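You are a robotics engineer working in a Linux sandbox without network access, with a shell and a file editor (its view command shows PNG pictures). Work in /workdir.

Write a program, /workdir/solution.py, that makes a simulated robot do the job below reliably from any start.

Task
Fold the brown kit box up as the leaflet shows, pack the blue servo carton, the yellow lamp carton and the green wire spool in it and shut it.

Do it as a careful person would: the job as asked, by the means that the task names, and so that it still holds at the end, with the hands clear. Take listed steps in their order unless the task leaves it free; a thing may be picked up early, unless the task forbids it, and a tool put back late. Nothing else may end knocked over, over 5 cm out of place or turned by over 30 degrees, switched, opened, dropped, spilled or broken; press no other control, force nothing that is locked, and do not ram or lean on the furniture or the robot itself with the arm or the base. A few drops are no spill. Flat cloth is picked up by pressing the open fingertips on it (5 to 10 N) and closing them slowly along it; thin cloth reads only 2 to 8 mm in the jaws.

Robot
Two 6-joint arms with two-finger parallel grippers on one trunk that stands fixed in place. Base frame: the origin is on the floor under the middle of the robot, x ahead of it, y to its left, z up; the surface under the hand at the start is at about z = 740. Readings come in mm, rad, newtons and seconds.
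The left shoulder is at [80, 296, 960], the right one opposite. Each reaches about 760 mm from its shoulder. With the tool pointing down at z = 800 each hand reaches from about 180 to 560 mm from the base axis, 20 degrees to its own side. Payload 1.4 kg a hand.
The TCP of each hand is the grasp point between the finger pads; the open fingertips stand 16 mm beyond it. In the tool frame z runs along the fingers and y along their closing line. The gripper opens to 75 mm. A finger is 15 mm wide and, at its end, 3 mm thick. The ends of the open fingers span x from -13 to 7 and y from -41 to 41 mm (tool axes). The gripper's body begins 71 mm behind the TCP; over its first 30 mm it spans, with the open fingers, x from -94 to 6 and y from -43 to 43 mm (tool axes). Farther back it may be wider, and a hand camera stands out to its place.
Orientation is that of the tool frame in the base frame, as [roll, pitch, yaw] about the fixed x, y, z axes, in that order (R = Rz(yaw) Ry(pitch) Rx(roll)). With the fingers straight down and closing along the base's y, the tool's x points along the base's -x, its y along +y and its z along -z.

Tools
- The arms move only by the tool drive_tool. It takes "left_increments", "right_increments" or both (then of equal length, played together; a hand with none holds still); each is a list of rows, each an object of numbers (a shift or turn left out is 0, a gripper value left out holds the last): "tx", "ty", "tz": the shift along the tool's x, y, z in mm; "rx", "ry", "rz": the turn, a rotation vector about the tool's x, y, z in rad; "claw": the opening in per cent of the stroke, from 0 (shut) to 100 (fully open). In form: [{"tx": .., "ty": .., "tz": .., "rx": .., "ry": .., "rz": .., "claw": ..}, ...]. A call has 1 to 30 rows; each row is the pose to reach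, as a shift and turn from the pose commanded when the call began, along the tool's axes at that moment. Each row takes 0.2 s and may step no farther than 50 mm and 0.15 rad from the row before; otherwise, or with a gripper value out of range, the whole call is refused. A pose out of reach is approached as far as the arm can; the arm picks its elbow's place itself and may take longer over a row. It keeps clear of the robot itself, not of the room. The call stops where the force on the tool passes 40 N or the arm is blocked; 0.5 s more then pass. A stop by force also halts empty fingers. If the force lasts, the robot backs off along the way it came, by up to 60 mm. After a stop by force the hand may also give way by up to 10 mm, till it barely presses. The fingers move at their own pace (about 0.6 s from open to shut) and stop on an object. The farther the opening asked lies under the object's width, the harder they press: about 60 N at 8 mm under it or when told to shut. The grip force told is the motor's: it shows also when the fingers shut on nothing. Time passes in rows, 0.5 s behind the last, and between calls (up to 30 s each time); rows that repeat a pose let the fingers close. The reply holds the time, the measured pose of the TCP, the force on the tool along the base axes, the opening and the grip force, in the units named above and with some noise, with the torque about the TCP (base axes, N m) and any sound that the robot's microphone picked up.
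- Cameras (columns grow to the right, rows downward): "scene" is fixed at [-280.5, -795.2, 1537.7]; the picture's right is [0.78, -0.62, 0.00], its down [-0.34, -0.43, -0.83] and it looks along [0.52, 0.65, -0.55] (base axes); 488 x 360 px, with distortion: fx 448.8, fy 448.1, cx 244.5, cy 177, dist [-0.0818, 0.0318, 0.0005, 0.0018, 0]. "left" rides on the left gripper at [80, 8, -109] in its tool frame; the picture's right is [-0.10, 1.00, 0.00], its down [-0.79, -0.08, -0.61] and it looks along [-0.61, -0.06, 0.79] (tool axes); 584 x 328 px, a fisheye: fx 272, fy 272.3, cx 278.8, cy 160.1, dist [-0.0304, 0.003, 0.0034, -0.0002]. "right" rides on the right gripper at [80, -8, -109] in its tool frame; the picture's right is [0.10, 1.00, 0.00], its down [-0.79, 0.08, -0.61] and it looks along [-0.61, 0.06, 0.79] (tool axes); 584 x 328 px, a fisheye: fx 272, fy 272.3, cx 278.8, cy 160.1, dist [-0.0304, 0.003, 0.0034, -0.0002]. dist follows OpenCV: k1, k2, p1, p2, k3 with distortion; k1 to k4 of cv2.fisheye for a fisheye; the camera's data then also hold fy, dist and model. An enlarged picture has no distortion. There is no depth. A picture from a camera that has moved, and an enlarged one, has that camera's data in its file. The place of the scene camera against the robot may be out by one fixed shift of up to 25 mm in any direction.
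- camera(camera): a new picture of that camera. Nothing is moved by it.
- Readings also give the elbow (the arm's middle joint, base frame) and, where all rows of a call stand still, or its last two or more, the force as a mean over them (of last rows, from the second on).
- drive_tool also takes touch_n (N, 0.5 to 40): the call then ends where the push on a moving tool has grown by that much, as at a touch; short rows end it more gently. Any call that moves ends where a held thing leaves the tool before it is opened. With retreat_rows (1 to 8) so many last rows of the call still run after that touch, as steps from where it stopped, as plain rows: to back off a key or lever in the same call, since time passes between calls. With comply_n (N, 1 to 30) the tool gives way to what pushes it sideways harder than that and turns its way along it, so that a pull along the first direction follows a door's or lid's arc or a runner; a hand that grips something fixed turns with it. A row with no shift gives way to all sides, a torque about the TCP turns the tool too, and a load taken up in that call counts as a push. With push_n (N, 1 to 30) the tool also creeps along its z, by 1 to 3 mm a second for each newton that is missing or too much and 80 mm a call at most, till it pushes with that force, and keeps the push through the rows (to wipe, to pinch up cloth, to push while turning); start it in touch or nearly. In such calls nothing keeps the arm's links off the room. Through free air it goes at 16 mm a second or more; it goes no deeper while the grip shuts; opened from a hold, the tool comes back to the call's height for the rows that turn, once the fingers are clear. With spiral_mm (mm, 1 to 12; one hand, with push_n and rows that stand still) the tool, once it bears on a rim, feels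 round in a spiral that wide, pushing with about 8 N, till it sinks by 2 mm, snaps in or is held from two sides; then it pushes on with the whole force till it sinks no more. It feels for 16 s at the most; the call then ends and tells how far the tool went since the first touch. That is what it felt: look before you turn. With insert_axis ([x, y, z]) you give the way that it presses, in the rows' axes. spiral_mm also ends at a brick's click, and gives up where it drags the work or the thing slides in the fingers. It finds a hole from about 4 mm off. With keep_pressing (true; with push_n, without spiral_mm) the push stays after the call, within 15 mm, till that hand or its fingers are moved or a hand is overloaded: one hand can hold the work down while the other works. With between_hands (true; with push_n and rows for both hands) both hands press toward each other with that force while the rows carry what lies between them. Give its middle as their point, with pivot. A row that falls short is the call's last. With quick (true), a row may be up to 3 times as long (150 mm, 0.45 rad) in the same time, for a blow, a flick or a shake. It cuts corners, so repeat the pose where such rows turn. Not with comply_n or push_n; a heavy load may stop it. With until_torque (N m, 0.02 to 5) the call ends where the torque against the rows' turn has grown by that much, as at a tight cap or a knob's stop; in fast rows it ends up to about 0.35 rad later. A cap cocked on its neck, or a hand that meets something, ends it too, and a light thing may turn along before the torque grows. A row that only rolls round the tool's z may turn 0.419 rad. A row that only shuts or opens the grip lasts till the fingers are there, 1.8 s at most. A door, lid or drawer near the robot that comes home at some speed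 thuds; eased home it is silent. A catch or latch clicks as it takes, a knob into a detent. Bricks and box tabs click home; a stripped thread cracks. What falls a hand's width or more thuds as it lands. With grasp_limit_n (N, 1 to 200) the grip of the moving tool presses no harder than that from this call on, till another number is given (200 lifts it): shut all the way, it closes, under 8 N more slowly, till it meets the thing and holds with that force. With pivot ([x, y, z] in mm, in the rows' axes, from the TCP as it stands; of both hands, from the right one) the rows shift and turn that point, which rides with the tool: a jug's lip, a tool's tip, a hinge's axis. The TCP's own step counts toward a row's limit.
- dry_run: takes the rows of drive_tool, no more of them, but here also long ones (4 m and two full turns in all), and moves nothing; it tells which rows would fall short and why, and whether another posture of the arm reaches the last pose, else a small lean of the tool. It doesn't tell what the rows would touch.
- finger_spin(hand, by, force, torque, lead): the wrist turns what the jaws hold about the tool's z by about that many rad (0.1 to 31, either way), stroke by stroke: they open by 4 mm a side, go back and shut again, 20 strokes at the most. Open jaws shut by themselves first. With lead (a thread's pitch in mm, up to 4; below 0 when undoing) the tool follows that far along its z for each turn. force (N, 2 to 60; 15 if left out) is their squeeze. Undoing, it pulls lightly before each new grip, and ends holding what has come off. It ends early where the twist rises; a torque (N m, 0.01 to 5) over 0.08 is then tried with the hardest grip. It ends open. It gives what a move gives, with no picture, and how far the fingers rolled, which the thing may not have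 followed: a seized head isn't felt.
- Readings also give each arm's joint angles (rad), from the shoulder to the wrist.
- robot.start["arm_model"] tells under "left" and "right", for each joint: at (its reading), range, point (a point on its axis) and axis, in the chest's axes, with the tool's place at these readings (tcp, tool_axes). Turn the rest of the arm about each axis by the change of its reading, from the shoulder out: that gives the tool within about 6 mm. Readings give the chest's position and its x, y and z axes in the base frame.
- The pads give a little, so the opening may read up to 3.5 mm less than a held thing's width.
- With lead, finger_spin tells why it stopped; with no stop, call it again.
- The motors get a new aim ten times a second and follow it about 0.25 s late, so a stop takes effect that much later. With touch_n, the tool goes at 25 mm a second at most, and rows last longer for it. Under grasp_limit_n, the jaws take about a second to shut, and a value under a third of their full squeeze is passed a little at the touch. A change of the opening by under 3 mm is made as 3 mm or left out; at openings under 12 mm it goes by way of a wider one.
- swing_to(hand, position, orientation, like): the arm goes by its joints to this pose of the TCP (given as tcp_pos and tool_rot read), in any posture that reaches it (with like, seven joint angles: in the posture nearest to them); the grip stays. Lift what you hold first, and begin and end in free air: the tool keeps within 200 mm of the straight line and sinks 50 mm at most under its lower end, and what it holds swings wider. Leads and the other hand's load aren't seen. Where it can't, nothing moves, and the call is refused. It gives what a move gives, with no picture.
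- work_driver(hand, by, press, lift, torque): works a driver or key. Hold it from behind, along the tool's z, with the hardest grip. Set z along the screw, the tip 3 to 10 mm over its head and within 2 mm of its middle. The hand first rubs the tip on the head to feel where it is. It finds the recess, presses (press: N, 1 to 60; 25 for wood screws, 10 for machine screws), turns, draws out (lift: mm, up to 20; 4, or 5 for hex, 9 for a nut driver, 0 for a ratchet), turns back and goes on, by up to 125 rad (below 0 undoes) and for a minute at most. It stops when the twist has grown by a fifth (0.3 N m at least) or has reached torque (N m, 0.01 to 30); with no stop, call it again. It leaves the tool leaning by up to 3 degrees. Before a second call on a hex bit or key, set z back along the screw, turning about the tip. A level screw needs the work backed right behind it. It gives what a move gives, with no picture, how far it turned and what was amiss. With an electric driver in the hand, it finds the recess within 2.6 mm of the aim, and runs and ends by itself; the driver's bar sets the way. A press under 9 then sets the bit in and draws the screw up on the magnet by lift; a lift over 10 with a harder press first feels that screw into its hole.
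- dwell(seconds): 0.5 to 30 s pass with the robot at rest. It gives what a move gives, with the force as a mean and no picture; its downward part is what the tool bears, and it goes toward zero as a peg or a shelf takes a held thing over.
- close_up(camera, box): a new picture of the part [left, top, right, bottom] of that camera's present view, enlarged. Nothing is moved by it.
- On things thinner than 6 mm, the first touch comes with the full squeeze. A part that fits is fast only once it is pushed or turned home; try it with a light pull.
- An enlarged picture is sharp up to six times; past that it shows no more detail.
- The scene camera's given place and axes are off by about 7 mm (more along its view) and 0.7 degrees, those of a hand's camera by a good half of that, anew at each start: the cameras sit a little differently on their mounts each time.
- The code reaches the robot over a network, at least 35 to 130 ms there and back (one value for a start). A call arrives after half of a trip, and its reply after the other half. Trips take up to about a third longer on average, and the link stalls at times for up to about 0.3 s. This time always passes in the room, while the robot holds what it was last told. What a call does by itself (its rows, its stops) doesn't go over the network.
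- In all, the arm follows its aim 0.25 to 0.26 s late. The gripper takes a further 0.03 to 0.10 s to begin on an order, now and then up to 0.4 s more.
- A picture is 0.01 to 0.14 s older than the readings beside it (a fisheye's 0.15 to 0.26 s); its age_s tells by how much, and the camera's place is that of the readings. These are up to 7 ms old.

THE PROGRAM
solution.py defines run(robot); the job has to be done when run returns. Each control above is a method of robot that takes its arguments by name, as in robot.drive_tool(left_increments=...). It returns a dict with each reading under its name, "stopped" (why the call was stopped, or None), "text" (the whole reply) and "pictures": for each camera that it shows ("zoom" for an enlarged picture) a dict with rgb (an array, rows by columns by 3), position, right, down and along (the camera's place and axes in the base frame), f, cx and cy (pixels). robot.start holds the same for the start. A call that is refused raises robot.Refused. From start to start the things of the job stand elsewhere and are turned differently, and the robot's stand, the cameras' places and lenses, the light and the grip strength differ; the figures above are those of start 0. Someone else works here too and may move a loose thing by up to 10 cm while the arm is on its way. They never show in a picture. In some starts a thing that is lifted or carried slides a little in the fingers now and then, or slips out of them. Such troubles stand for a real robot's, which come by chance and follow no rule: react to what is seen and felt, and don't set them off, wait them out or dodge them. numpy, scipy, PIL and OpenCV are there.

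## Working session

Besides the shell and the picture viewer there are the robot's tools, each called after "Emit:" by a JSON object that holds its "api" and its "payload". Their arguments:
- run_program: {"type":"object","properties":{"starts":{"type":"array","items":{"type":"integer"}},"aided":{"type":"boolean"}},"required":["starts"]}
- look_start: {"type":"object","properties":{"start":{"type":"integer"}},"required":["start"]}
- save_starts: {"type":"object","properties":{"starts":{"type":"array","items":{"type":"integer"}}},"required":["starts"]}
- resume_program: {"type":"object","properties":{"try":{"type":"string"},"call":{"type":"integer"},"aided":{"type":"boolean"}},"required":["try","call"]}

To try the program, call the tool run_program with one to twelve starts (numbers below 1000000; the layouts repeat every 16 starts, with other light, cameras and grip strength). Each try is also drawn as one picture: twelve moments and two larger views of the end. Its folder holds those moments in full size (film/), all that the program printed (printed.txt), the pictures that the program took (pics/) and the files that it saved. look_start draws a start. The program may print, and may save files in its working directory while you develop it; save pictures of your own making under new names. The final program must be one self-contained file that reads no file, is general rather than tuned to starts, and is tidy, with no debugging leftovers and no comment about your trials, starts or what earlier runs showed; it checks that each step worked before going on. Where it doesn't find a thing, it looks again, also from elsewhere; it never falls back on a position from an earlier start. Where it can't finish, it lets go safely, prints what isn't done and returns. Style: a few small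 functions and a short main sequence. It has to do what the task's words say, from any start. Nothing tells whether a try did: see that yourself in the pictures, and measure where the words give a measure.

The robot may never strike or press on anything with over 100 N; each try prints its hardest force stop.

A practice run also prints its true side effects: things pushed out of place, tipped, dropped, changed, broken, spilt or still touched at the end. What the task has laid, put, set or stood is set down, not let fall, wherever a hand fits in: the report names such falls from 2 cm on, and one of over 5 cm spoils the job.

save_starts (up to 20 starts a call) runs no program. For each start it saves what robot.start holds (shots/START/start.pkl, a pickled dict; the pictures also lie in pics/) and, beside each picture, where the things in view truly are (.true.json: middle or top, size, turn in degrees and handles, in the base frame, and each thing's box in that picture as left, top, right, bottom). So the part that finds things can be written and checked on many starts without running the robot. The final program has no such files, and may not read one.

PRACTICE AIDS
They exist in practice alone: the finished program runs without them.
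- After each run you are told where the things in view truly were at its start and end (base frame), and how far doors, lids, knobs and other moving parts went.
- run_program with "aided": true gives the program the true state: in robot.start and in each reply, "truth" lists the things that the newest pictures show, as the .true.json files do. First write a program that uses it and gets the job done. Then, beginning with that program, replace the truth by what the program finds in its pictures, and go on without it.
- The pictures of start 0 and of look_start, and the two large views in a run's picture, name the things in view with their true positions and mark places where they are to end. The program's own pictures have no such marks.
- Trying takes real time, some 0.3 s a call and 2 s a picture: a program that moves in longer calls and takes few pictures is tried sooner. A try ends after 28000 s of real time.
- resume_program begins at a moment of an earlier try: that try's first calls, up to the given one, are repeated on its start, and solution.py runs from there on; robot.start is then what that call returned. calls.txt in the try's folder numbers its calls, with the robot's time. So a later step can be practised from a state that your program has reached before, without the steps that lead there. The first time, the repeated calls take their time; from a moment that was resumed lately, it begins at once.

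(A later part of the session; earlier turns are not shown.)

```bash
cd /workdir/dev; cat p7_lid.py p9_main.py x_common.py x24.py
```

```text
# ---------------------------------------------------------------- the lid

BACK, WINGS = ("back wall", "lid", "lid flap"), ("right lid wing", "left lid wing")
SHUT, STUCK, AJAR = (dict(zip(BACK, angles)) for angles in ((90, 90, 90), (87, 80, 88), (50, 45, 55)))


def raise_lid(rig):
    """Slip the shut fingers under the flap and push the lid and the back wall up."""
    print('RAISE LID')
    along, tilt, lean, side = grid((-30, 0, 30), (46, 52, 58), np.arange(-40, 41, 5), (1, -1))
    turns = rot(X, -tilt) @ rot(Y, lean) @ rot(Z, 90 + 90 * side) @ DOWN
    tips = np.c_[low_corner(turns), 0 * side, 0 * side + TIP_Z]

    def stages_for(box):
        stages, sag = [], [min(box.angles[name], 0) for name in BACK[:2]]
        for wall, lid, spot, under, force in ((*sag, 212, -10, 0), (*sag, 184, -7.5, 0), (5, 3, 172, 2, 0.3), (10, 14, 160, 4, 0.5), (12, 30, 135, 4, 0.7),
                                              (12, 43, 90, 4, 0.7), (12, 52, 45, 4, 0.7), (14, 52, 8, 4, 1), (32, 40, 6, 4, 3), (52, 34, 6, 4, 4),
                                              (72, 32, 6, 4, 4.5), (91, 32, 6, 4, 6)):
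            bent = box.folded({"back wall": wall, "lid": lid})
            tip = apply(inv(box.pose) @ bent.frame("lid"), (spot, 0, -under))
            poses = box.pose @ frame(tip + np.multiply.outer(along, X), turns) @ frame(-tips)
            stages.append(Stage(bent, poses, 0, force * bent.frame("lid", lid * (spot > 20))[:3, 2]))
        return from_above(stages)

    work = Work(stages_for, ["table", *BACK], abs(lean) / 80 + abs(along) / 150 + abs(tilt - 55) / 40)
    hand, stages, _ = take_places(rig, work, holding(rig, (-50, -55), (50, 0)), "back wall")
    bend(hand, stages, 3)
    rig.ask("dwell", seconds=6)
    trace(hand, 'held')
    leave(hand, frame(rig.box.pose[:3, :3] @ (0, 130, 10)) @ hand.goal)
    review(hand, {"back wall": 40, "lid": 23, **{name: 88 for name in EARS if "back" in name}})


def lowering():
    """The work of the hand behind the lid: one finger pushes it over near its hinge, the other comes to rest on the back wall."""
    along, lean, side = grid((-30, 0, 30), np.arange(-30, 31, 5), (1, -1))

    def stages_for(box):
        wall, lid, stages = max(box.angles["back wall"], 38), max(box.angles["lid"], 23), []
        for angles, off, tilt, width, force in (((wall, lid), 45, 58, 10, 0), ((wall, lid), 12, 58, 10, 0), ((wall / 2 + 45, lid * 0.75 + 13), 0, 55, 20, 1.5),
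                                                ((90, lid / 2 + 26), 0, 50, 36, 3.5), ((90, lid / 4 + 41), 0, 47, 38, 4.5),
                                                ((90, 52), 0, 45, 38, 5), ((90, 62), 0, 45, 38, 5.5)):
            bent = box.folded({"back wall": angles[0], "lid": max(angles[1], lid)})
            turns = rot(X, -tilt) @ rot(Y, lean) @ rot(Z, 90 + 90 * side) @ DOWN
            tips = np.c_[low_corner(turns), side * (width / 2 + 1.5), 0 * side + TIP_Z]
            tip = apply(inv(box.pose) @ bent.frame("lid"), (30, 0, -CARD / 2)) + off * Y
            poses = box.pose @ frame(tip + np.multiply.outer(along, X), turns) @ frame(-tips)
            stages.append(Stage(bent, poses, width, force * bent.frame("lid")[:3, 2]))
        return stages

    return Work(stages_for, BACK, abs(lean) / 60 + abs(along) / 150)


def tucking():
    """The work of the hand in front: it holds the front wall down, straddles the flap's crease, leads the flap in and presses the lid."""
    along, lean, side = grid((-30, 0, 30), np.arange(-35, 36, 5), (1, -1))

    def stages_for(box):
        flap = box.angles["lid flap"]

        def stage(state, tip, tilt, width, force=(0, 0, 0)):
            turns = rot(X, tilt) @ rot(Y, lean) @ rot(Z, 90 + 90 * side) @ DOWN
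            tips = np.c_[low_corner(turns), -side * (width / 2 + 1), 0 * side + TIP_Z]
            return Stage(state, box.pose @ frame(np.add(tip, np.multiply.outer(along, X)), turns) @ frame(-tips), width, box.pose[:3, :3] @ force)

        def straddle(lid, angle, loose=0, tilt=None, down=1):
            bent = box.folded(dict(zip(BACK, (90, max(lid, min(box.angles["lid"], 77)), angle))))
            panels = [inv(box.pose) @ bent.frame(name) for name in BACK[1:]]
            top, front = apply(panels[0], (131, 0, -CARD / 2)), apply(panels[1], (27, 0, -CARD / 2))
            _, y, z = top - front
            force = -0.11 * (angle - flap) * panels[0][:3, 0] * (tilt is None) - down * Z
            return stage(bent, top, np.degrees(np.arctan2(z, y)) if tilt is None else tilt, np.hypot(y, z) + loose, force)

        closing, tucked, shut = (box.folded(dict(zip(BACK, angles))) for angles in ((90, 50), (90, 80, 95), (90, 90, 90)))
        return [stage(box, (0, -78, 121), 30, 0), stage(closing, (0, -78, 53), 30, 0, HOLD), stage(closing, (0, -110, 75), 30, 0),
                stage(closing, (0, -100, 170), 15, 10), stage(closing, (0, -10, 175), 5, 46), straddle(52, flap, 4, 5, 0), straddle(62, flap, 2, 5),
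                straddle(65, flap + 14), straddle(66, flap / 2 + 64), straddle(68, 116), straddle(73, 116), straddle(80, 112),
                stage(tucked, (0, -70, 112), 30, 36), stage(tucked, (0, -50, 95), 10, 0), stage(tucked, (0, -50, 70), 10, 0, -Z),
                stage(shut, (0, -50, 51), 10, 0, -1.5 * Z)]

    return Work(stages_for, [*FRONT, "lid", "lid flap"], abs(lean) / 70 + abs(along) / 150)


def shut_lid(rig):
    """Push the lid over till its wings are inside, tuck the flap in and press the lid home; False if the wings caught on the sides."""
    print('SHUT')
    hand, stages, tuck = take_places(rig, lowering(), tucking(), "lid")
    helper, behind = hand.other, rig.box.pose[:3, :3] @ (0, -2, -5)
    bend(hand, stages, 3)
    helper.drive(helper.plan(helper.goal) + [row for stage in tuck[:2] for row in helper.plan(stage.pose, stage.width)])
    rig.box, rig.doubt["lid"] = rig.box.folded({"back wall": 89, "lid": 50}), UNSEEN
    observe(helper)
    entered, home = rig.box.angles["lid"] > 45, False
    if entered:
        helper.move(tuck[2].pose, width=tuck[2].width)
        if bend(helper, tuck[3:-4], 4, behind, 1, 16) and bend(helper, tuck[-4:], 6, behind, 1, 12):
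            rig.ask("dwell", seconds=4)
            home = apply(helper.pose(), TIP)[2] < TABLE_Z + 54.5
        trace(helper, f'pressed {home}')
    hand.move(hand.goal, hand.goal @ frame(-60 * Z))
    helper.move(frame(10 * Z) @ helper.goal @ frame(-60 * Z), tuck[1].pose, width=helper.width + 10)
    state = tell_apart(helper, SHUT if home else STUCK, AJAR)
    if state is SHUT:
        rig.locked = rig.locked | SHUT
    else:
        review(helper, state)
    return entered


# ---------------------------------------------------------------- the job

def recover(hand, closely):
    """Both hands let go, and one looks at the box afresh; if wanted, also at each crease that is in doubt."""
    rig = hand.rig
    for each in rig.hands:
        each.let_go()
    rig.doubt = {name: max(doubt, 8 if abs(rig.box.angles[name]) > FLAT else 3) for name, doubt in rig.doubt.items()}
    inspect(hand, *(name for name in CREASES if closely and rig.doubt[name] > 10 and name not in rig.locked))


def until(rig, goal, done, move, tries):
    """Repeat a move till the goal is seen to be reached, and recover from the troubles on the way."""
    troubles, recovered = 0, 0
    while troubles < 5:
        try:
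            if recovered < troubles:
                recover(rig.hands[troubles % 2], troubles == recovered + 1)
                recovered = troubles
            if done():
                return
            if not tries:
                break
            tries -= 1
            move()
        except Trouble as trouble:
            troubles += 1
            print('TROUBLE', trouble)
    raise Trouble(goal)


def fold(rig, name, least, move, *how, tries=5):
    """Repeat a move till a crease stays folded by the least angle."""
    until(rig, f"folding the {name}", lambda: rig.box.angles[name] >= least, lambda: move(rig, *how), tries)


def folded(rig, names):
    return sum(rig.box.angles[name] for name in names)


def raise_side(rig, name, demands):
    """The next move for a side. Prying goes on till the pinch meets ever lower demands, the sooner if the box can be slid for it."""
    angle, movable = rig.box.angles[name], max(rig.box.angles[side] for side in SIDES) > 45
    if angle > 45:
        push_side(rig, name, 155)
    elif angle > RAISED and max(ease_of_turning(rig, name), (angle - 35) / 15 if movable else -9) > next(demands, -9):
        turn_up(rig, name)
    else:
        pry(rig, name)


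def fold_sides(rig):
    """The side that is easier to get at comes first; should it fail, it is tried again after the other."""
    def ease(name):
        return ease_of_turning(rig, name) - 5 * (rig.inland(rig.box.frame(name)[:3, 3]) < 60)

    waiting = sorted(SIDES, key=ease, reverse=True)
    for _ in range(6):
        name = waiting.pop(0)
        try:
            fold(rig, name, 86, raise_side, name, iter((-0.3, -0.6, -1)), tries=11)
        except Trouble:
            waiting.append(name)
            recover(rig.hands[0], True)
        if not waiting:
            return mark(rig, 'sides')
    raise Trouble("raising the sides")


def fold_ears(rig):
    """Fold the ears that can be got at."""
    for name in EARS:
        if "back" in name or rig.box.angles["front wall"] < 25:
            fold(rig, name, 85, push_ear, name)


def fold_front(rig):
    def attempt():
        fold_ears(rig)
        until(rig, "lifting the inner wall", lambda: folded(rig, FRONT) > 23, lambda: pry(rig, "inner wall"), 8)
        fold_ears(rig)
        for name in SIDES:
            fold(rig, name, 86, push_side, name, 95)
        mark(rig, 'pried')
        roll_front(rig)
        if rig.locked:
            seat_front(rig)

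    until(rig, "locking the front wall", lambda: rig.locked and rig.clicks, attempt, 6)
    mark(rig, 'front')


def fold_lid(rig):
    def attempt():
        fold_ears(rig)
        until(rig, "lifting the lid flap", lambda: folded(rig, BACK) > 26, lambda: pry(rig, "lid flap"), 8)
        raise_lid(rig)

    until(rig, "raising the back wall", lambda: rig.box.angles["back wall"] > 31, attempt, 4)
    mark(rig, 'raised')
    for name in WINGS:
        fold(rig, name, 78, twist, name, 154)
    fold(rig, "lid flap", 52, twist, "lid flap", 126)
    mark(rig, 'wings')


def fill(rig):
    """The box is packed where it can be shut."""
    work, hold = lowering(), tucking()
    until(rig, "placing the box", lambda: share_out(rig, work.stages_for(rig.box), work, hold).hand, lambda: arrange(rig, work, hold, "lid"), 3)
    for name in ITEMS:
        until(rig, f"packing the {name}", lambda: name in rig.packed, lambda: pack(rig, name), 12)
    mark(rig, 'packed')


def shut(rig):
    def attempt():
        if rig.box.angles["back wall"] < 25 or rig.box.angles["lid flap"] < 40:
            fold_lid(rig)
        if not shut_lid(rig):
            for name in WINGS:
                twist(rig, name, 158)

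    until(rig, "shutting the lid", lambda: "lid" in rig.locked, attempt, 5)

import pickle, time, os
np.set_printoptions(precision=1,suppress=True,linewidth=200)
LOG=[]; TRUE={}; TRACE=[]
def truth(rig):
    r=rig.reply
    for t in r.get('truth',[]):
        n=t['name'][14:] or 'base'
        if t['name'].startswith('brown kit box') and n in PANELS:
            if 'moves' in t: TRUE[n]=t['now']
            if n=='base': TRUE['pose']=frame([t['centre'][0],t['centre'][1],740],rot(Z,t['yaw']))
        elif t['name'] in ITEMS and 'centre' in t: TRUE[t['name']]=(t['centre'],t['yaw'],t['tilt'])
    if 'pose' not in TRUE: return rig.box
    b=Box(TRUE['pose'],{k:v for k,v in TRUE.items() if k in PANELS})
    pts=[(apply(inv(b.pose)@b.frame(n),(BOUNDS[n][0]+BOUNDS[n][1])/2),t['centre']) for t in r.get('truth',[]) for n in [t['name'][14:]] if t['name'].startswith('brown kit box') and n in ('lid','lid flap','inner wall','front wall','back wall') and 'centre' in t]
    num=den=0
    for p,c in pts:
        d=apply(inv(b.pose),c); num+=p[0]*d[1]-p[1]*d[0]; den+=p[:2]@p[:2]
    b.pose=b.pose@frame(rotation=rot(Z,np.degrees(num/(den+100**2))))
    return b
SHORT={''.join(w[0] for w in k.split()):k for k in PANELS}
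def show(b): return ' '.join(f'{s}{b.angles[k]:.0f}' for s,k in SHORT.items() if abs(b.angles[k])>2.5)
def where(T): return '(%.0f,%.0f,%.0f)'%(*T[:2,3],yaw_of(T)%360)
def rig_axes(h): return h.rig.box.pose[:3,:3]
def differ(a,b,least=2.5): return ' '.join(f'{s}{a.angles[k]:.0f}' for s,k in SHORT.items() if abs(a.angles[k]-b.angles[k])>least)
def trace(h,tag):
    r=h.rig.reply
    if 'truth' in r: print('     .',tag,f"w{h.opening():.0f}"*(h.opening()>1),(r['stopped'] or '')[:30],differ(truth(h.rig),h.rig.box))
def log_view(hand,view,fit):
    rig=hand.rig; t=truth(rig); pic=dict(view.picture); pic['rgb']=cv2.imencode('.jpg',pic['rgb'],[1,97])[1]
    LOG.append(dict(side=hand.side,pic=pic,pose=hand.pose(),reading=hand.reading(),mount=hand.mount,grey=hand.grey,true=(t.pose,t.angles),prior=(rig.box.pose,rig.box.angles),doubt=dict(rig.doubt),clock=rig.reply['clock'],
        fit=fit and (fit.box.pose,fit.box.angles,fit.camera),balls=[h.chain.balls(h.pose(),h.opening()) for h in rig.hands]))
    bad=fit and fit.misses>1.5*fit.matches+4
    if fit: print(f'    see{len(LOG)-1} {hand.side[0]} t{rig.reply["clock"]:.0f} {sum(fit.matches)}/{sum(fit.misses)}',where(fit.box.pose),differ(fit.box,rig.box),'| true',where(t.pose),differ(t,fit.box,3.5),'| amiss'*any(bad),*[s for s,b in zip(SHORT,bad) if b])
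    else: print(f'    see{len(LOG)-1} nothing')
def save_state(rig,name='state.pkl'):
    d={k:v for k,v in rig.__dict__.items() if k not in('robot','hands','box','reply')}; d['things']={k:tuple(v) for k,v in rig.things.items()}
    pickle.dump(([{k:v for k,v in h.__dict__.items() if k not in('rig','chain','nominal')} for h in rig.hands],(rig.box.pose,rig.box.angles),[h.chain.__dict__ for h in rig.hands],d,TRUE),open(name,'wb'))
def mark(rig,tag):
    rig.ask('dwell',seconds=.55); save_state(rig,tag+'.pkl'); print('MARK',tag,round(rig.reply['clock'],1),where(rig.box.pose),show(rig.box))
def load_state(robot,path):
    ds,B,cs,d,T=pickle.load(open('/workdir/runs/'+path,'rb')); rig=Rig.__new__(Rig); rig.robot=robot; rig.hands=[]
    rig.reply=robot.dwell(seconds=.5)
    for e,c in zip(ds,cs):
        h=Hand.__new__(Hand); h.__dict__.update(e); h.rig=rig; h.chain=Chain.__new__(Chain); h.chain.__dict__.update(c); h.nominal=copy(h.chain); h.nominal.offsets=np.zeros(6); h.nominal.stand=np.eye(4); rig.hands.append(h)
    rig.locked={}; rig.__dict__.update(d); rig.packed=d['packed'] if isinstance(d.get('packed'),dict) else {n:inv(B[0])@d['things'][n][0] for n in d.get('packed',())}; TRUE.update(T); rig.box=Box(*B); rig.things={k:Block(v[0],np.array(v[1]),np.array(v[2])) for k,v in rig.things.items()}
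    RIG[:]=[rig]; return rig
RIG=[]
def new_rig(robot):
    RIG[:]=[Rig(robot)]; return RIG[0]
def run(robot):
    try: main(Spy(robot))
    except Trouble as e: print('TROUBLE',e)
    finally:
        pickle.dump(LOG,open('log.pkl','wb'))
        if RIG: mark(RIG[0],'end')
class Spy:
    """prints what the robot says beyond its readings"""
    def __init__(s,robot): s.r=robot; s.start=robot.start; s.Refused=robot.Refused
    def __getattr__(s,name):
        f=getattr(s.r,name)
        def g(**k):
            r=f(**k)
            if name in('drive_tool','swing_to'):
                odd=[l for l in r['text'].split('\n') if l.strip() and not l.startswith(('clock','left_','right_','chest','truth','stops so far')) and 'joints allow' not in l]
                if odd: print('  SAYS',r['clock'],' | '.join(odd)[:200])
            return r
        return g
_out=open('dev.txt','w',buffering=1) if '/workdir/dev' not in os.getcwd() else None
_print=print
def print(*a,**k): _print(*a,**k,file=_out)
def resumed(robot,runs='07*'):
    """the state at the mark whose time is that of robot.start"""
    import glob,re
    now=robot.start['clock']; p0=robot.start['left_tcp_pos']
    hits=[(abs(float(l.split()[2])-now),f,l) for f in glob.glob(f'/workdir/runs/{runs}/dev.txt') for l in open(f) if l.startswith('MARK')]
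    _,f,l=min(hits); tag=l.split()[1]; run=f.split('/')[-2]; print('resumed',run,l.strip())
    rig=load_state(robot,f'{run}/{tag}.pkl')
    if [m for m in open(f) if m.startswith('MARK '+tag)][-1]!=l:
        x,y,a=eval(l.split()[3]); rig.box=Box(level(x,y,a,TABLE_Z),{SHORT[k]:float(v) for k,v in re.findall(r' ([a-z]+)(-?\d+)',l.split(')')[1])}); rig.locked={}; rig.clicks=0; TRUE.clear()
        rig.doubt=dict.fromkeys(CREASES,3.)
        for h in rig.hands:
            h.command,h.load,h.unsure=h.reading(),np.zeros(6),True; h.goal,h.width=h.pose(),h.opening(); h.swing(h.goal)
    return rig
def variant():
    return int(open('/workdir/dev/counter').read())
def main(robot):
    rig=new_rig(robot); survey(rig); print('edge',where(rig.edge)); mark(rig,'surveyed')
    for step in (fold_sides,fold_front,fold_lid,fill,shut): step(rig)
    for hand in rig.hands: hand.park()
    print('DONE',show(truth(rig)))
```

```bash
cd /workdir/dev; cat p8_pack.py; cat t81.py
```

```text
# ---------------------------------------------------------------- the items

SLOTS = {"blue servo carton": (-42, 40, 0), "yellow lamp carton": (38, 38, 0), "green wire spool": (0, -26, 0)}
LIFTS, HOVER = np.array([28, 60, 110, 175]), frame(-80 * Z)


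class Transfer(NamedTuple):
    """How a hand takes an item somewhere: along which of its axes the jaws close, the grasp in its frame,
    the item's and the tool's poses along the table, and the lift."""
    merit: float = -np.inf
    hand: Hand = None
    axis: int = 1
    grasp: np.ndarray = None
    way: np.ndarray = None
    tools: np.ndarray = None
    lift: float = 0


def size_of(rig, name):
    return rig.things[name].high - rig.things[name].low


def leeway(rig, name, poses):
    """How far an item at these poses keeps from the box's walls and from where its wings and its flap come down."""
    x, y, _ = np.moveaxis(apply(inv(rig.box.pose) @ poses, outline(name, size_of(rig, name))), -1, 0)
    return np.minimum(83 - abs(x), np.minimum(y + 64, 77 - y)).min(-1)


def headroom(rig, poses, lift):
    """How far an item that is lifted from these poses keeps from the lid and the leaflet."""
    tall = [rig.things["leaflet"], *(rig.box.blocks()[name] for name in (*BACK[1:], *WINGS))]
    return distances(tall, poses[..., :3, 3] + np.multiply.outer(lift + 10, Z)).min(-1) - 48


def look_for(hand, name):
    """Find an item from where the hand is, or else from elsewhere; True if the hand could stay. Well inside the box it counts as packed."""
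    rig, views = hand.rig, [hand.view()]
    log_view(hand, views[0], None)
    rig.things[name] = seek(rig, name, lambda views: find_item(rig, name, views[-1:]), views)
    if rig.locked and leeway(rig, name, rig.things[name].pose) > 0:
        rig.packed[name] = inv(rig.box.pose) @ rig.things[name].pose
    return len(views) == 1


def look_between_jaws(hand, name):
    """An item as it shows between the jaws; as it was last seen if they hide too much of it."""
    view = hand.view()
    log_view(hand, view, None)
    return find_item(hand.rig, name, [view], 14) or hand.rig.things[name]


def offset_of(name, seen, planned):
    """The shift and the turn from one place of an item to another."""
    return apply(seen.pose, seen.high * Z) - apply(planned.pose, planned.high * Z), ((yaw_of(seen.pose) - yaw_of(planned.pose) + 90) % 180 - 90) * ("carton" in name)


def grasps(rig, name, axis):
    """Tool poses in an item's frame as the open jaws come to it and once they have squared it up, the turn that it makes, and the cost."""
    carton, (width, length, height) = "carton" in name, size_of(rig, name)[[axis, 1 - axis, 2]]
    shares = rig.random.normal(0, np.linspace(0.2, 1.2, 9000), (4, 9000)).clip(-1, 1)
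    skew, tilt, lean, along = shares * np.array([35 * axis, 47, 6 + 8 * axis, length / 2 - 14] if carton else [0, 46, 6, 0])[:, None]
    skew = skew if carton else rig.random.uniform(-180, 180, len(skew))
    middle = level(0, 0, 90 - 90 * axis) @ frame(np.c_[along, 0 * along, height / 2 - 1 + abs(tilt) / 15 + abs(lean) / 3])
    square = frame(rotation=rot(Y, tilt) @ rot(Z, rig.random.choice((0, 180), len(tilt))) @ DOWN) @ frame((1, 0, -10))
    cost = abs(tilt) / 60 + abs(lean) / 25 + carton * (skew / 20) ** 2 + abs(along) / 30 + 12 / (77 - width)
    return middle @ frame(rotation=rot(Z, skew) @ rot(X, lean)) @ square, middle @ square, skew, cost


def best_transfer(hand, name, axis, spots, judge):
    """The best way for a hand to take an item to one of the spots; the judge gives their cost."""
    rig, start, size = hand.rig, hand.rig.things[name].pose, size_of(hand.rig, name)
    taken, held, skew, cost = grasps(rig, name, axis)
    picks = [Stage(rig.box, start @ taken @ back, min(size[axis] + 28, 75)) for back in (HOVER, np.eye(4))]
    found, ease = hand.shortlist(picks, [name, "table", "base"], cost)
    if not len(found):
        return Transfer()
    k = rig.random.integers(len(found), size=len(spots))
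    n, turn, lift = found[k], rig.random.uniform(-150, 150, len(spots)), rig.random.choice(LIFTS[1:], len(spots))
    first = np.c_[np.tile(start[:2, 3], (len(n), 1)), yaw_of(start) + skew[n]]
    way = level(*np.moveaxis(np.linspace(first, np.c_[spots, first[:, 2] + turn], 7), -1, 0), start[2, 3])
    others = [block for other, block in rig.things.items() if other in ITEMS and other != name]
    crowded = (15 - distances(others, apply(way[-1], outline(name, size))).min((-1, -2))).clip(0)
    cost = judge(way[-1]) + cost[n] + 1 - ease[k] + abs(turn) / 500 + (lift - LIFTS[1]) / 80 + crowded / 10
    keep = (cost < np.inf) & (crowded < 9) & (headroom(rig, way[1:], lift).min(0) > 0)
    n, way, lift, cost = n[keep], way[:, keep], lift[keep], cost[keep]
    tools = np.array([start @ taken[n], *way[1:] @ held[n]])
    stages = [Stage(rig.box, poses, size[axis]) for poses in frame(np.outer(lift, Z)) @ tools]
    stages += [Stage(rig.box, tools[-1] @ back, min(size[axis] + 14, 75)) for back in (np.eye(4), HOVER)]
    found, ease = hand.shortlist(stages, [name, "table", "base"], cost)
    return next((Transfer(own - cost[k], hand, axis, taken[n[k]], way[:, k], tools[:, k], lift[k]) for k, own in zip(found, ease)), Transfer())


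def pick(hand, name, grasp, width):
    """Grip an item, after a look from above and one with the jaws round it; False if it no longer lies as planned."""
    rig, planned, wide = hand.rig, hand.rig.things[name], min(width + 28, 75)
    hand.other.park()
    hand.travel(planned.pose @ grasp @ HOVER, 75)
    stayed = look_for(hand, name)
    shift, turn = offset_of(name, rig.things[name], planned)
    if not stayed or norm(shift) > 15 or abs(turn) > 12 or name in rig.packed:
        return False
    pose = frame(shift) @ planned.pose @ level(0, 0, turn) @ grasp
    if hand.drive(hand.plan(frame(30 * Z) @ pose, wide) + hand.plan(pose, step=8)):
        shift, turn = offset_of(name, look_between_jaws(hand, name), rig.things[name])
        print('  close', shift, round(turn), (hand.pose() - pose)[:3, 3])
        if norm(shift) < 12 and abs(turn) < 15 and (hand.pose() - pose)[2, 3] < 7:
            hand.drive(linger(hand.plan(pose, 0), 7), 20)
            trace(hand, 'grasped')
            if -7 < hand.opening() - width < 10:
                return True
    hand.drive(linger(hand.plan(hand.goal, wide), 2) + hand.plan(frame(30 * Z) @ pose) + hand.plan(pose @ HOVER))
    look_for(hand, name)
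    return False


def lower(hand, tool):
    """Lower a held item bit by bit; False if it comes down on something too early."""
    for height in (30, 10):
        if hand.goal[2, 3] > tool[2, 3] + height and not (hand.move(frame(height * Z) @ tool, grip=20) and (hand.pose() - hand.goal)[2, 3] < 8):
            return False
    return True


def set_down(hand, name, place, tool):
    """Set a held item on its place, let it go and look where it lies."""
    rig = hand.rig
    hand.drive(linger(hand.plan(tool, step=5), 1), 20)
    trace(hand, f'set {(hand.pose() - tool)[:3, 3]}')
    rig.things[name] = rig.things[name]._replace(pose=place)
    hand.drive(linger(hand.plan(tool, min(hand.opening() + 13, 75)), 2) + hand.plan(tool @ HOVER) + hand.plan(hand.goal, 75))
    if leeway(rig, name, place) > 0:
        confirm(hand)
    look_for(hand, name)


def lowest_way(plan, name):
    """The tool's poses along a transfer, each lifted no higher than it has to be."""
    rig, lifts = plan.hand.rig, np.full(len(plan.way), plan.lift)
    blocks = [block for other, block in {**rig.things, **rig.box.blocks()}.items() if other not in (name, "table", "base")]
    for lift in LIFTS[LIFTS < plan.lift][::-1]:
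        room = (plan.hand.clearance(frame(lift * Z) @ plan.tools, size_of(rig, name)[plan.axis], rig.box, [name, "table"]) - 15, headroom(rig, plan.way, lift),
                distances(blocks, apply(frame(lift * Z) @ plan.way, outline(name, size_of(rig, name)))).min((1, 2)) - 25)
        lifts[minimum_filter1d(np.min(room, 0), 3) > 0] = lift
    return frame(np.outer(lifts, Z)) @ plan.tools


def transfer(rig, name, spots, judge, least=-np.inf):
    """Pick an item up, carry it as low as can be and set it down at one of the spots; False if no plan has the least merit.

    If the way or the spot turns out not to be free, the item is taken back."""
    plans = [best_transfer(hand, name, axis, spots, judge) for hand in rig.hands for axis in ((0, 1) if "carton" in name else (1,))]
    _, hand, axis, grasp, way, tools, _ = plan = max(plans, key=lambda plan: plan.merit)
    print('TRANSFER', name, round(plan.merit, 2), hand and (hand.side, axis, int(plan.lift), grasp[:3, [2, 3]].T.round(2).tolist(), where(way[-1])))
    if plan.merit > least and pick(hand, name, grasp, size_of(rig, name)[axis]):
        slip = (look_between_jaws(hand, name).pose - hand.pose() @ inv(grasp))[:3, 3] @ way[0, :3, 1 - axis]
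        print('  slip', round(slip, 1))
        tools[:, :3, 3] -= np.clip(slip, -20, 20) * way[:, :3, 1 - axis]
        tools[0] = hand.goal
        path = lowest_way(plan, name)
        if hand.move(*path, grip=20) and (leeway(rig, name, way[-1]) < 0 or unmoved(hand)) and lower(hand, tools[-1]):
            set_down(hand, name, way[-1], tools[-1])
        elif hand.opening() > size_of(rig, name)[axis] - 7:
            hand.move(*path[norm(path - hand.goal, axis=(1, 2)).argmin()::-1], frame(10 * Z) @ tools[0], grip=20)
            set_down(hand, name, way[0], tools[0])
            raise Trouble(f"the {name} could not be carried to its place")
        else:
            hand.let_go()
            look_for(hand, name)
    return plan.merit > least


def set_on_table(rig, name, cost_of):
    """Set an item down on a free spot of the table; False if no hand can."""
    def judge(poses):
        points = poses[:, :3, 3]
        blocks = [block for other, block in {**rig.things, **rig.box.blocks()}.items() if other not in (name, "table")]
        free = np.minimum(distances(blocks, points + 10 * Z).min(-1), rig.inland(points) + 15)
        return np.where(free > 65, cost_of(points[:, :2]) + (100 - free).clip(0) / 100, np.inf)

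    return transfer(rig, name, rig.random.uniform((220, -450), (650, 450), (9000, 2)), judge)


def clear_from(rig, points, but=None):
    """Put the loose items that lie near these points farther away from them; False if none is moved."""
    def cost_of(spots):
        return np.maximum(150 - KDTree(points[:, :2]).query(spots)[0], 0) / 25

    costs = {name: cost_of(rig.things[name].pose[:2, 3]) for name in ITEMS if name not in (but, *rig.packed)}
    return any([set_on_table(rig, name, lambda spots: np.where(cost_of(spots) < costs[name] - 1, cost_of(spots), np.inf))
                for name in sorted(costs, key=costs.get, reverse=True) if costs[name] > 2])


def turn_aside(rig):
    """Slide the box such that its lid is toward the robot and bars the way to neither side."""
    places = STATIONS["lid flap"] + rig.random.normal(0, (30, 50, 15), (20, 3))
    return any(all(slide(rig, place) for place in legs(rig, way)) for way in ways_to(rig, places[passable(rig, places)])[:1])


def pack(rig, name):
    """Put an item into its corner of the box; one that lies badly for that is first fetched to the hand in front of the box."""
    def judge(poses):
        room, later = leeway(rig, name, poses), [slot for other, slot in slots.items() if other not in (name, *rig.packed)]
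        spare = distances([Block(pose, *rig.things[name][1:]) for pose in poses], np.array([*later, 1e4 * X]))
        return np.where(room > 6, (12 - room).clip(0) / 15 + (46 - spare).clip(0).sum(0) / 8, np.inf)

    slots = {item: apply(rig.box.pose, slot) for item, slot in SLOTS.items()}
    packer = min((hand.chain.base for hand in rig.hands), key=lambda base: base @ rig.box.pose[:2, 1])
    inside, place = slots[name][:2] + rig.random.normal(0, 17, (9000, 2)), rig.things[name].pose[:3, 3]
    if not (transfer(rig, name, inside, judge, -4 if norm(place[:2] - packer) > 520 else -np.inf)
            or set_on_table(rig, name, lambda spots: abs(norm(spots - packer, axis=1) - 380) / 100)
            or transfer(rig, name, inside, judge) or clear_from(rig, place[None], name) or turn_aside(rig)):
        raise Trouble(f"the {name} is out of reach")
from vw import *
import time
from types import SimpleNamespace as NS
rng=np.random.default_rng(0)
def locate2(rig,view,box,spread):
    _,points,across,size,on_card,_=visible_edges(view,box)
    rim=apply(inv(box.pose),np.vstack([(points+s*5*across)[~on_card][::2] for s in (-1,1)]))
    inner=surface(box,21)
    return locate(rig,[view],np.vstack([inner,rim]),np.r_[np.ones(len(inner)),np.repeat((1.,-1.),len(rim)//2)],box.pose,spread)
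def mo2(rig,view,box,slack=1):
    fit = best_fit(view, box, np.r_[slack * doubts(rig)[:3], doubts(rig)[3:]])
    for enough, spread in ((4, (120, 120, 40)), (1, (200, 200, 120))):
        pose = None if fit.beats(40, enough) else locate2(rig, view, box, spread)
        moved = fit if pose is None else best_fit(view, box.at(pose), np.r_[9, 9, 3, doubts(rig)[3:]])
        fit = moved if moved.beats(40, 1.5) and moved.merit > fit.merit + 15 else fit
    return fit
def mo3(rig,view,box,slack=1):
    fit = best_fit(view, box, np.r_[slack * doubts(rig)[:3], doubts(rig)[3:]])
    for enough, spread in ((4, (120, 120, 40)), (2, (40, 40, 15)), (1, (200, 200, 120))):
        pose = None if fit.beats(40, enough) else locate_box(rig, [view], box, spread)
        if pose is not None:
            tries=[box.at(pose@level(*d)) for d in [np.zeros(3),*rig.random.normal(0,(12,12,5),(8,3))]]
            pose=max((fit_box(view,b,np.r_[9,9,3,doubts(rig)[3:].clip(max=4)]) for b in tries),key=lambda f:f.merit).box.pose
        moved = fit if pose is None else best_fit(view, box.at(pose), np.r_[3, 3, 1, doubts(rig)[3:]])
        fit = moved if moved.beats(40, 1.5) and moved.merit > fit.merit + 15 else fit
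    return fit
F={'old':make_out,'rim':mo2,'multi':mo3}
def trial(e,box,ref,doubt=4):
    out=[]
    for k,f in F.items():
        rig=NS(random=np.random.default_rng(1),doubt=dict.fromkeys(CREASES,doubt),locked={},box=box); t=time.process_time()
        fit=f(rig,view_of(e),box); d=log6(inv(ref)@fit.box.pose); ok=norm(d[:2])<9 and abs(d[5])<.05
        out.append((ok and fit.good,fit.good and not ok,time.process_time()-t))
    return out
if sys.argv[1]=='a':
    L=entries('075_start25'); R=[]
    for k in [*range(140,152),156,157,158,159]:
        e=L[k]; ref=e['true'][0]@level(0,0,0); ref=frame((0,-4,0))@ref
        box=Box(e['prior'][0],e['prior'][1]|{'back wall':46,'lid':24,'lid flap':62}); r=trial(e,box,ref,8); R.append(r); print(k,[(int(a),int(b)) for a,b,_ in r],flush=True)
    print(np.mean(R,0).tolist())
else:
    R=[]
    for run in ('075_start19','075_start12','075_start21'):
        L=[e for e in entries(run) if e['fit']]
        for e in L[5::9]:
            s=rng.choice((15,45)); box=Box(e['fit'][0]@level(*rng.normal(0,(s,s,7))),e['fit'][1]); r=trial(e,box,e['fit'][0]); R.append(r); print(e['id'],s,[(int(a),int(b)) for a,b,_ in r],flush=True)
    print(np.round(np.mean(R,0),2).tolist())
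```

```bash
cd /workdir/dev; cat p5_survey.py; cat sim.py; cat sm.sh
```

```text
# ---------------------------------------------------------------- surveying the table

# Points on the leaflet's sheet, across and up from the middle of its foot: its brown drawings, and paper between them.
LEAFLET_LEAN = frame(rotation=rot(X, 62))
DRAWINGS = [(u, v, 0) for u in (-150, -50, 51, 152) for v in (222, 140)] + [(u, 52, 0) for u in (-150, -24, 128)]
PAPER = [(u, v, 0) for u in (-150, -100, -50, 0, 50, 100, 150) for v in (182, 97)] + [(u, 52, 0) for u in (-91, 45, 75, 185)] + [
    (u, v, 0) for u in (-201, 201) for v in (30, 170, 250)] + [(u, 270, 0) for u in (60, 110, 160)]
ITEMS = {"blue servo carton": (60, 42, 22), "yellow lamp carton": (70, 36, 20), "green wire spool": (46, 46, 22)}
CELLS = np.stack([*np.mgrid[100:900:8, -720:720:8], np.full((100, 180), TABLE_Z)], -1)
MIDDLE = level(450, 0, 0, TABLE_Z)
WAYS = (rot(Z, np.arange(0, 360, 15)) @ X)[:, :2].T


def seek(rig, name, find, views):
    """What a function finds in the views; where it finds nothing, the hands look where it last was, then all over the table."""
    for attempt, hand in enumerate(rig.hands * 7):
        found = find(views)
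        if found is not None:
            return found
        if name in rig.things and attempt < 4:
            poses, _ = viewpoints(hand, rig.things[name].pose[None, :3, 3], 230, 380, 30)
        else:
            poses, _ = viewpoints(hand, apply(MIDDLE, rig.random.uniform((-150, -350, 0), (200, 350, 0), (1, 3))), 330, 520, 40)
        poses = poses[(poses[:, 2, 3] > 1030) | ("leaflet" in rig.things)]
        if len(poses):
            hand.travel(poses[(poses @ hand.mount)[:20, 2, 2].argmin()], 75)
            views.append(hand.view())
    raise Trouble(f"the {name} is nowhere to be seen")


def find_leaflet(rig, views, around, spread):
    points, weights = apply(LEAFLET_LEAN, DRAWINGS + PAPER), np.r_[[1.0] * len(DRAWINGS), [-len(DRAWINGS) / len(PAPER)] * len(PAPER)]
    pose = seek(rig, "leaflet", lambda views: locate(rig, views, points, weights, around, spread), views)
    rig.things["leaflet"] = Block(pose @ LEAFLET_LEAN, (-213, 0, -100), (213, 300, 3))
    return pose


def outline(name, size, share=1.0):
    """Points round an item's foot, in a frame under its middle; a share narrows the spool."""
    ring = rot(Z, np.arange(0, 360, 9)) @ X
    return (share * ring if "spool" in name else np.clip(1.5 * ring, -1, 1)) * size / 2


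def patch_reach(view, colour, point):
    """How far the patch of a colour round a point reaches in all directions, or nan where an arm or the picture's rim cuts it off."""
    _, labels = cv2.connectedComponents(cv2.dilate(view.colours[colour].astype(np.uint8), np.ones((5, 5), np.uint8)))
    near = view.read(labels, point + np.c_[(*grid(*[np.arange(-36, 37, 3)] * 2), np.zeros(625))])
    pixels = np.argwhere(np.isin(labels, np.flatnonzero(np.bincount(near, near > 0) > 20)) & view.colours[colour])[:, ::-1]
    if len(pixels) < 60:
        return np.full(WAYS.shape[1], np.nan)
    x, y = pixels[(pixels @ WAYS).argmax(0)].T
    return np.where(cv2.erode(view.clear, np.ones((3, 3), np.uint8))[y, x], (pixels @ WAYS).max(0), np.nan)


def fit_item(rig, name, size, spot, patches):
    """The misfit in mm and the place of an item of this size near a spot, from views with the reach of its patch."""
    foot = outline(name, size, 0.83)
    rims = np.vstack([foot + Z, foot + size * Z])

    def misfit(poses):
        return np.mean([scale * np.nanmean(abs((view.pixels(apply(poses, rims)) @ WAYS).max(-2) - reach), -1) for scale, view, reach in patches], 0)

    pose = search(rig, lambda poses: -misfit(poses), level(*spot[:2], 0, TABLE_Z + CARD / 2), (30, 30, 90), 1000)
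    return misfit(pose) + (size[2] != ITEMS[name][2]), Block(pose, -size * (0.5, 0.5, 0), size * (0.5, 0.5, 1))


def find_item(rig, name, views, hidden=8):
    """An item as it lies, flat or on its side; None where the views do not show it, or hide more of its 24 sides than allowed."""
    colour, cells, last = name.split()[0], CELLS + 12 * Z, rig.things[name].pose if name in rig.things else MIDDLE
    votes = sum(view.read(view.colours[colour], cells) for view in views) / (sum(view.shows(cells) for view in views) + 0.2 * len(views))
    votes = cv2.blur(votes, (7, 7)) * (rig.inland(cells) > -20) / (150 + norm(cells - last[:3, 3], axis=-1))
    sizes = np.array(ITEMS[name])[[[0, 1, 2], [0, 2, 1]]][:1 + ("carton" in name)]
    for _ in range(3):
        if votes.max() < 1e-5:
            break
        spot = cells.reshape(-1, 3)[votes.argmax()]
        votes[norm(cells - spot, axis=-1) < 90] = 0
        patches = [(norm(view.camera[:3, 3] - spot) / view.picture["f"], view, patch_reach(view, colour, spot)) for view in views]
        patches = sorted((patch for patch in patches if np.isnan(patch[2]).sum() <= hidden), key=lambda patch: patch[0] + np.isnan(patch[2]).mean())[:2]
        if patches:
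            misfit, block = min((fit_item(rig, name, size, spot, patches) for size in sizes), key=lambda fit: fit[0])
            print('item', name, len(patches), where(block.pose), block.high[2], misfit.round(1), np.isnan(patches[0][2]).sum(), TRUE.get(name))
            if misfit < 5.5:
                return block
    return None


def table_edge(rig, views):
    """A frame on the table's near edge, with x across the table, from where the views show the dark floor."""
    cells = CELLS[::2, 30:-30:2].reshape(-1, 3)
    votes = np.sign(sum(view.read(2.0 * np.any(list(view.colours.values()), 0) - 1, cells) for view in views))
    return search(rig, lambda poses: (apply(inv(poses), cells)[..., 0] > 0) @ votes, level(250, 0, 0, TABLE_Z), (350, 0, 80), 600)


def far_apart(hand, count):
    """Poses with a good view of the blank, in postures that differ as much as they can."""
    box = hand.rig.box
    poses, q = viewpoints(hand, apply(box.pose, surface(box, 40)), 220, 340, 55)
    told = np.array([np.linalg.slogdet(information(hand.sight(pose), box)[-6:, -6:] + np.eye(6) / 100)[1] for pose in poses[:200]])
    good = np.argsort(-told)[:max(count, len(told) // 3)]
    chosen = list(good[:1])
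    while len(chosen) < min(count, len(good)):
        chosen.append(good[norm(q[good, None] - q[chosen], axis=-1).min(1).argmax()])
    return poses[sorted(chosen, key=lambda n: q[n, 5])]


def shoot_blank(hand):
    """Views of the blank from several postures, each with the arm's reading; the camera's mount is fitted on the way."""
    shots, share = [], 0
    hand.other.park()
    for pose in far_apart(hand, 7):
        hand.travel(pose, 75)
        shots.append((hand, hand.reading(), hand.view()))
        log_view(hand, shots[-1][2], None)
        if share < 0.74:
            fingers = hand.rig.robot.close_up(camera=hand.side, box=[170, 90, 380, 300])["pictures"]["zoom"]
            hand.mount, share = max((hand.mount, share), fit_mount(fingers, hand.mount, hand.opening()), key=lambda fit: fit[1])
    return shots


def fit_blank(view, pose, loose):
    """Fit the flat blank near a pose, and the camera, to a view; None if that fails."""
    fit = None if pose is None else fit_box(view, Box(pose), np.r_[loose[:3], [0.01] * len(CREASES), loose[3:]])
    return fit if fit and fit.beats(70, 2) else None


def adjust(rig, sightings):
    """Fit the arms' errors and the blank's pose to the cameras' poses as seen from the blank; gives each view's misfit."""
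    def residual(x):
        for hand, own in zip(rig.hands, x[4:].reshape(2, 9)):
            hand.chain.correct(np.radians(own[:6]), own[6:], x[3])
        blank, errors = rig.box.pose @ level(*x[:3]), []
        for hand, reading, fit in sightings:
            off = log6(inv(fit.camera) @ fit.box.pose @ inv(blank) @ hand.pose(reading) @ hand.mount)
            doubt = np.linalg.cholesky(fit.covariance[-6:, -6:] + np.diag(np.square(CAMERA_DOUBT)))
            errors.append(np.linalg.solve(doubt, np.r_[off[:3], np.degrees(off[3:])]))
        return np.ravel(errors)

    spread = np.r_[60, 60, 20, 1, [0.3, 0.3, 0.3, 3, 3, 3, 3, 3, 3] * 2]
    x = 0 * spread
    for scale in (15, 5, 2.5):
        x = robust_fit(residual, x, spread, scale, 3, 1)[0]
    misfits = norm(residual(x * spread).reshape(-1, 6), axis=1)
    rig.box = rig.box.at(rig.box.pose @ level(*(x * spread)[:3]))
    print('adjust', len(sightings), where(rig.box.pose), (x * spread)[3:], misfits)
    return misfits


def learn_offsets(rig, shots):
    """Calibrate both arms from their shots; True if enough of these then agree."""
    for slack in (1, 0.4):
        sightings = []
        for hand, reading, view in shots:
            view.camera = hand.pose(reading) @ hand.mount
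            pose = locate_box(rig, [view], rig.box, (120, 120, 30)) if slack == 1 else rig.box.pose
            fit = fit_blank(view, pose, np.r_[0.01, 0.01, 0.01, slack * np.array([25, 25, 25, 5, 5, 5])])
            sightings += [(hand, reading, fit)] * bool(fit)
        misfits = adjust(rig, sightings) if sightings else []
    agreeing = [hand for (hand, *_), misfit in zip(sightings, misfits) if misfit < 6]
    return all(agreeing.count(hand) >= 5 for hand in rig.hands)


def calibrate(rig):
    """Learn the readings' errors from views of the flat blank; gives these views."""
    for _ in range(3):
        shots = [shot for hand in rig.hands for shot in shoot_blank(hand)]
        agreed = learn_offsets(rig, shots)
        for hand in rig.hands:
            hand.goal = hand.pose()
        if agreed:
            return [view for *_, view in shots]
    raise Trouble("the hands cannot be calibrated")


def survey(rig):
    """Find the blank and the leaflet, calibrate the arms, and find the table's edge and the items."""
    picture = rig.robot.start["pictures"]["scene"]
    scene = View(picture, camera_pose(picture), np.vstack([hand.balls() for hand in rig.hands]), table_grey(picture["rgb"]))
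    views = [scene, *(hand.view() for hand in rig.hands)]
    rig.box = Box(seek(rig, "box", lambda views: locate_box(rig, views, Box(MIDDLE), (300, 400, 180)), views))
    fit = fit_blank(scene, locate_box(rig, [scene], rig.box, (120, 120, 30)), (20, 20, 2, 12, 12, 12, 0.7, 0.7, 0.7))
    if fit:
        rig.box, scene.camera = fit.box, fit.camera
    leaflet = find_leaflet(rig, [scene], MIDDLE @ level(100, 0, 0), (450, 650, 180))
    print('first', leaflet[:2, 3], yaw_of(leaflet).round(), rig.box.pose[:2, 3], yaw_of(rig.box.pose).round())
    views = calibrate(rig)
    leaflet = find_leaflet(rig, views, leaflet, (130, 130, 20))
    print('leaflet', leaflet[:2, 3], yaw_of(leaflet).round())
    rig.edge = table_edge(rig, views)
    for name in ITEMS:
        rig.things[name] = seek(rig, name, lambda views: find_item(rig, name, views) or find_item(rig, name, views[-1:]), views)
"""kinematic dry run of the whole job on a layout"""
from top import *
import time,traceback
LEAF[4]=level(429,-334,215,740); LEAF[13]=level(296,-399,213,740)
def setup(i):
    rig=world(i); rig.edge=LEAF[i]@level(0,-388,90) if i!=13 else level(237,0,312,740); rig.robot.r['text']='click'
    for h in rig.hands: h.mount=h.mount
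    return rig
def observe(hand): hand.rig.doubt=dict.fromkeys(CREASES,1.); return Fit(0,0,0,np.array([100]),np.array([0]))
def look_for(h,n):
    r=h.rig
    if r.locked and leeway(r,n,r.things[n].pose)>0: r.packed[n]=inv(r.box.pose)@r.things[n].pose
    return True
S.tell_apart=lambda h,*s:(setattr(h.rig,'box',h.rig.box.folded(s[0])),setattr(h.rig,'clicks',2),s[0])[2]
S.observe=observe; S.inspect=lambda h,*n:observe(h); S.look_for=look_for; S.find_item=lambda rig,n,*v:rig.things[n]; Hand.view=lambda h:None; S.log_view=lambda *a:None; S.mark=lambda rig,tag:OUT.append(f'MARK {tag} t{rig.robot.t:.0f} cpu{time.process_time()-T0[0]:.0f}'); S.trace=lambda *a:None
op=Hand.opening; HELD=[None]; GW=[0]; pk=S.pick
def pick(h,n,g,w): GW[0]=w; return pk(h,n,g,w)
S.pick=pick
def opening(h):
    w=op(h)
    if w<1 and hasattr(h,'goal'):
        for n in ITEMS:
            if n in h.rig.things and norm(h.rig.things[n].pose[:3,3]-h.goal[:3,3])<45: HELD[0]=n
        if HELD[0]: return GW[0]
    elif w>1: HELD[0]=None
    return w
Hand.opening=opening
def review(h,a):
    a={k:min(v,31) if k in SIDES and h.rig.box.angles[k]<32 and v<45 else v for k,v in a.items()}
    if set(a)==set(SIDES): a={}
    h.rig.box=h.rig.box.folded(a|h.rig.locked)
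S.review=review
OUT=[]; T0=[0]
S.print=lambda *a,**k:OUT.append(' '.join(map(str,a)))
def brief():
    s=''
    for l in OUT:
        w=l.split()
        if w[0] in('PRY','PUSH','TURN','ROLL','RAISE','TWIST','SHUT','SEAT','SQUEEZE'): s+=' '+w[0][:2]+''.join(x[0] for x in w[1:] if not x.isdigit())
        elif w[0]=='plan': s+=':'+('X' if w[2]=='-inf' else '%.1f%s'%(float(w[2]),w[3][0]))+('' if w[-1]=='None' else '>'+str([int(v) for v in eval(l.split('way ')[1])[-1]]).replace(' ',''))
        elif w[0]=='SLIDE': s+='~'
        elif w[0]=='TRANSFER': s+=f' T{w[1][0]}{w[4]}'+('L' if ', 0, ' in l[:60] else '')
        elif w[0] in('TROUBLE','FAIL'): s+=' !'+l[:70]+'!'
        elif w[0]=='MARK' and w[1]=='end': s+=' '+l
    return s
if __name__=='__main__':
  for i in map(int,sys.argv[1:]):
    OUT.clear(); T0[0]=time.process_time(); rig=setup(i%16); rig.random=np.random.default_rng(i//16); ims=[]
    try:
        for step in (fold_sides,fold_front,fold_lid,fill,shut): step(rig); ims.append(drig(rig,i))
    except Trouble as e: OUT.append(f'FAIL {e}')
    except Exception: traceback.print_exc()
    S.mark(rig,'end'); open(f'sim_{i}.txt','w').write('\n'.join(OUT)); print(i,brief(),flush=True); pickle.dump(ims+[drig(rig,i)],open(f'sim_{i}.pkl','wb'))
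#!/bin/sh
r=$1; shift
for n in "$@"; do echo "== $n: $(grep -E "^(MARK|TROUBLE|DONE|TRANSFER)" /workdir/runs/${r}_start$n/dev.txt | awk '/^MARK/{printf "%s@%d ",$2,$3; next} /^TRANSFER/{printf "T%s%s ",substr($2,1,1),$5; next} /^DONE/{printf "DONE "; next} {printf "[%s] ",substr($0,9,40)}')"; done
```

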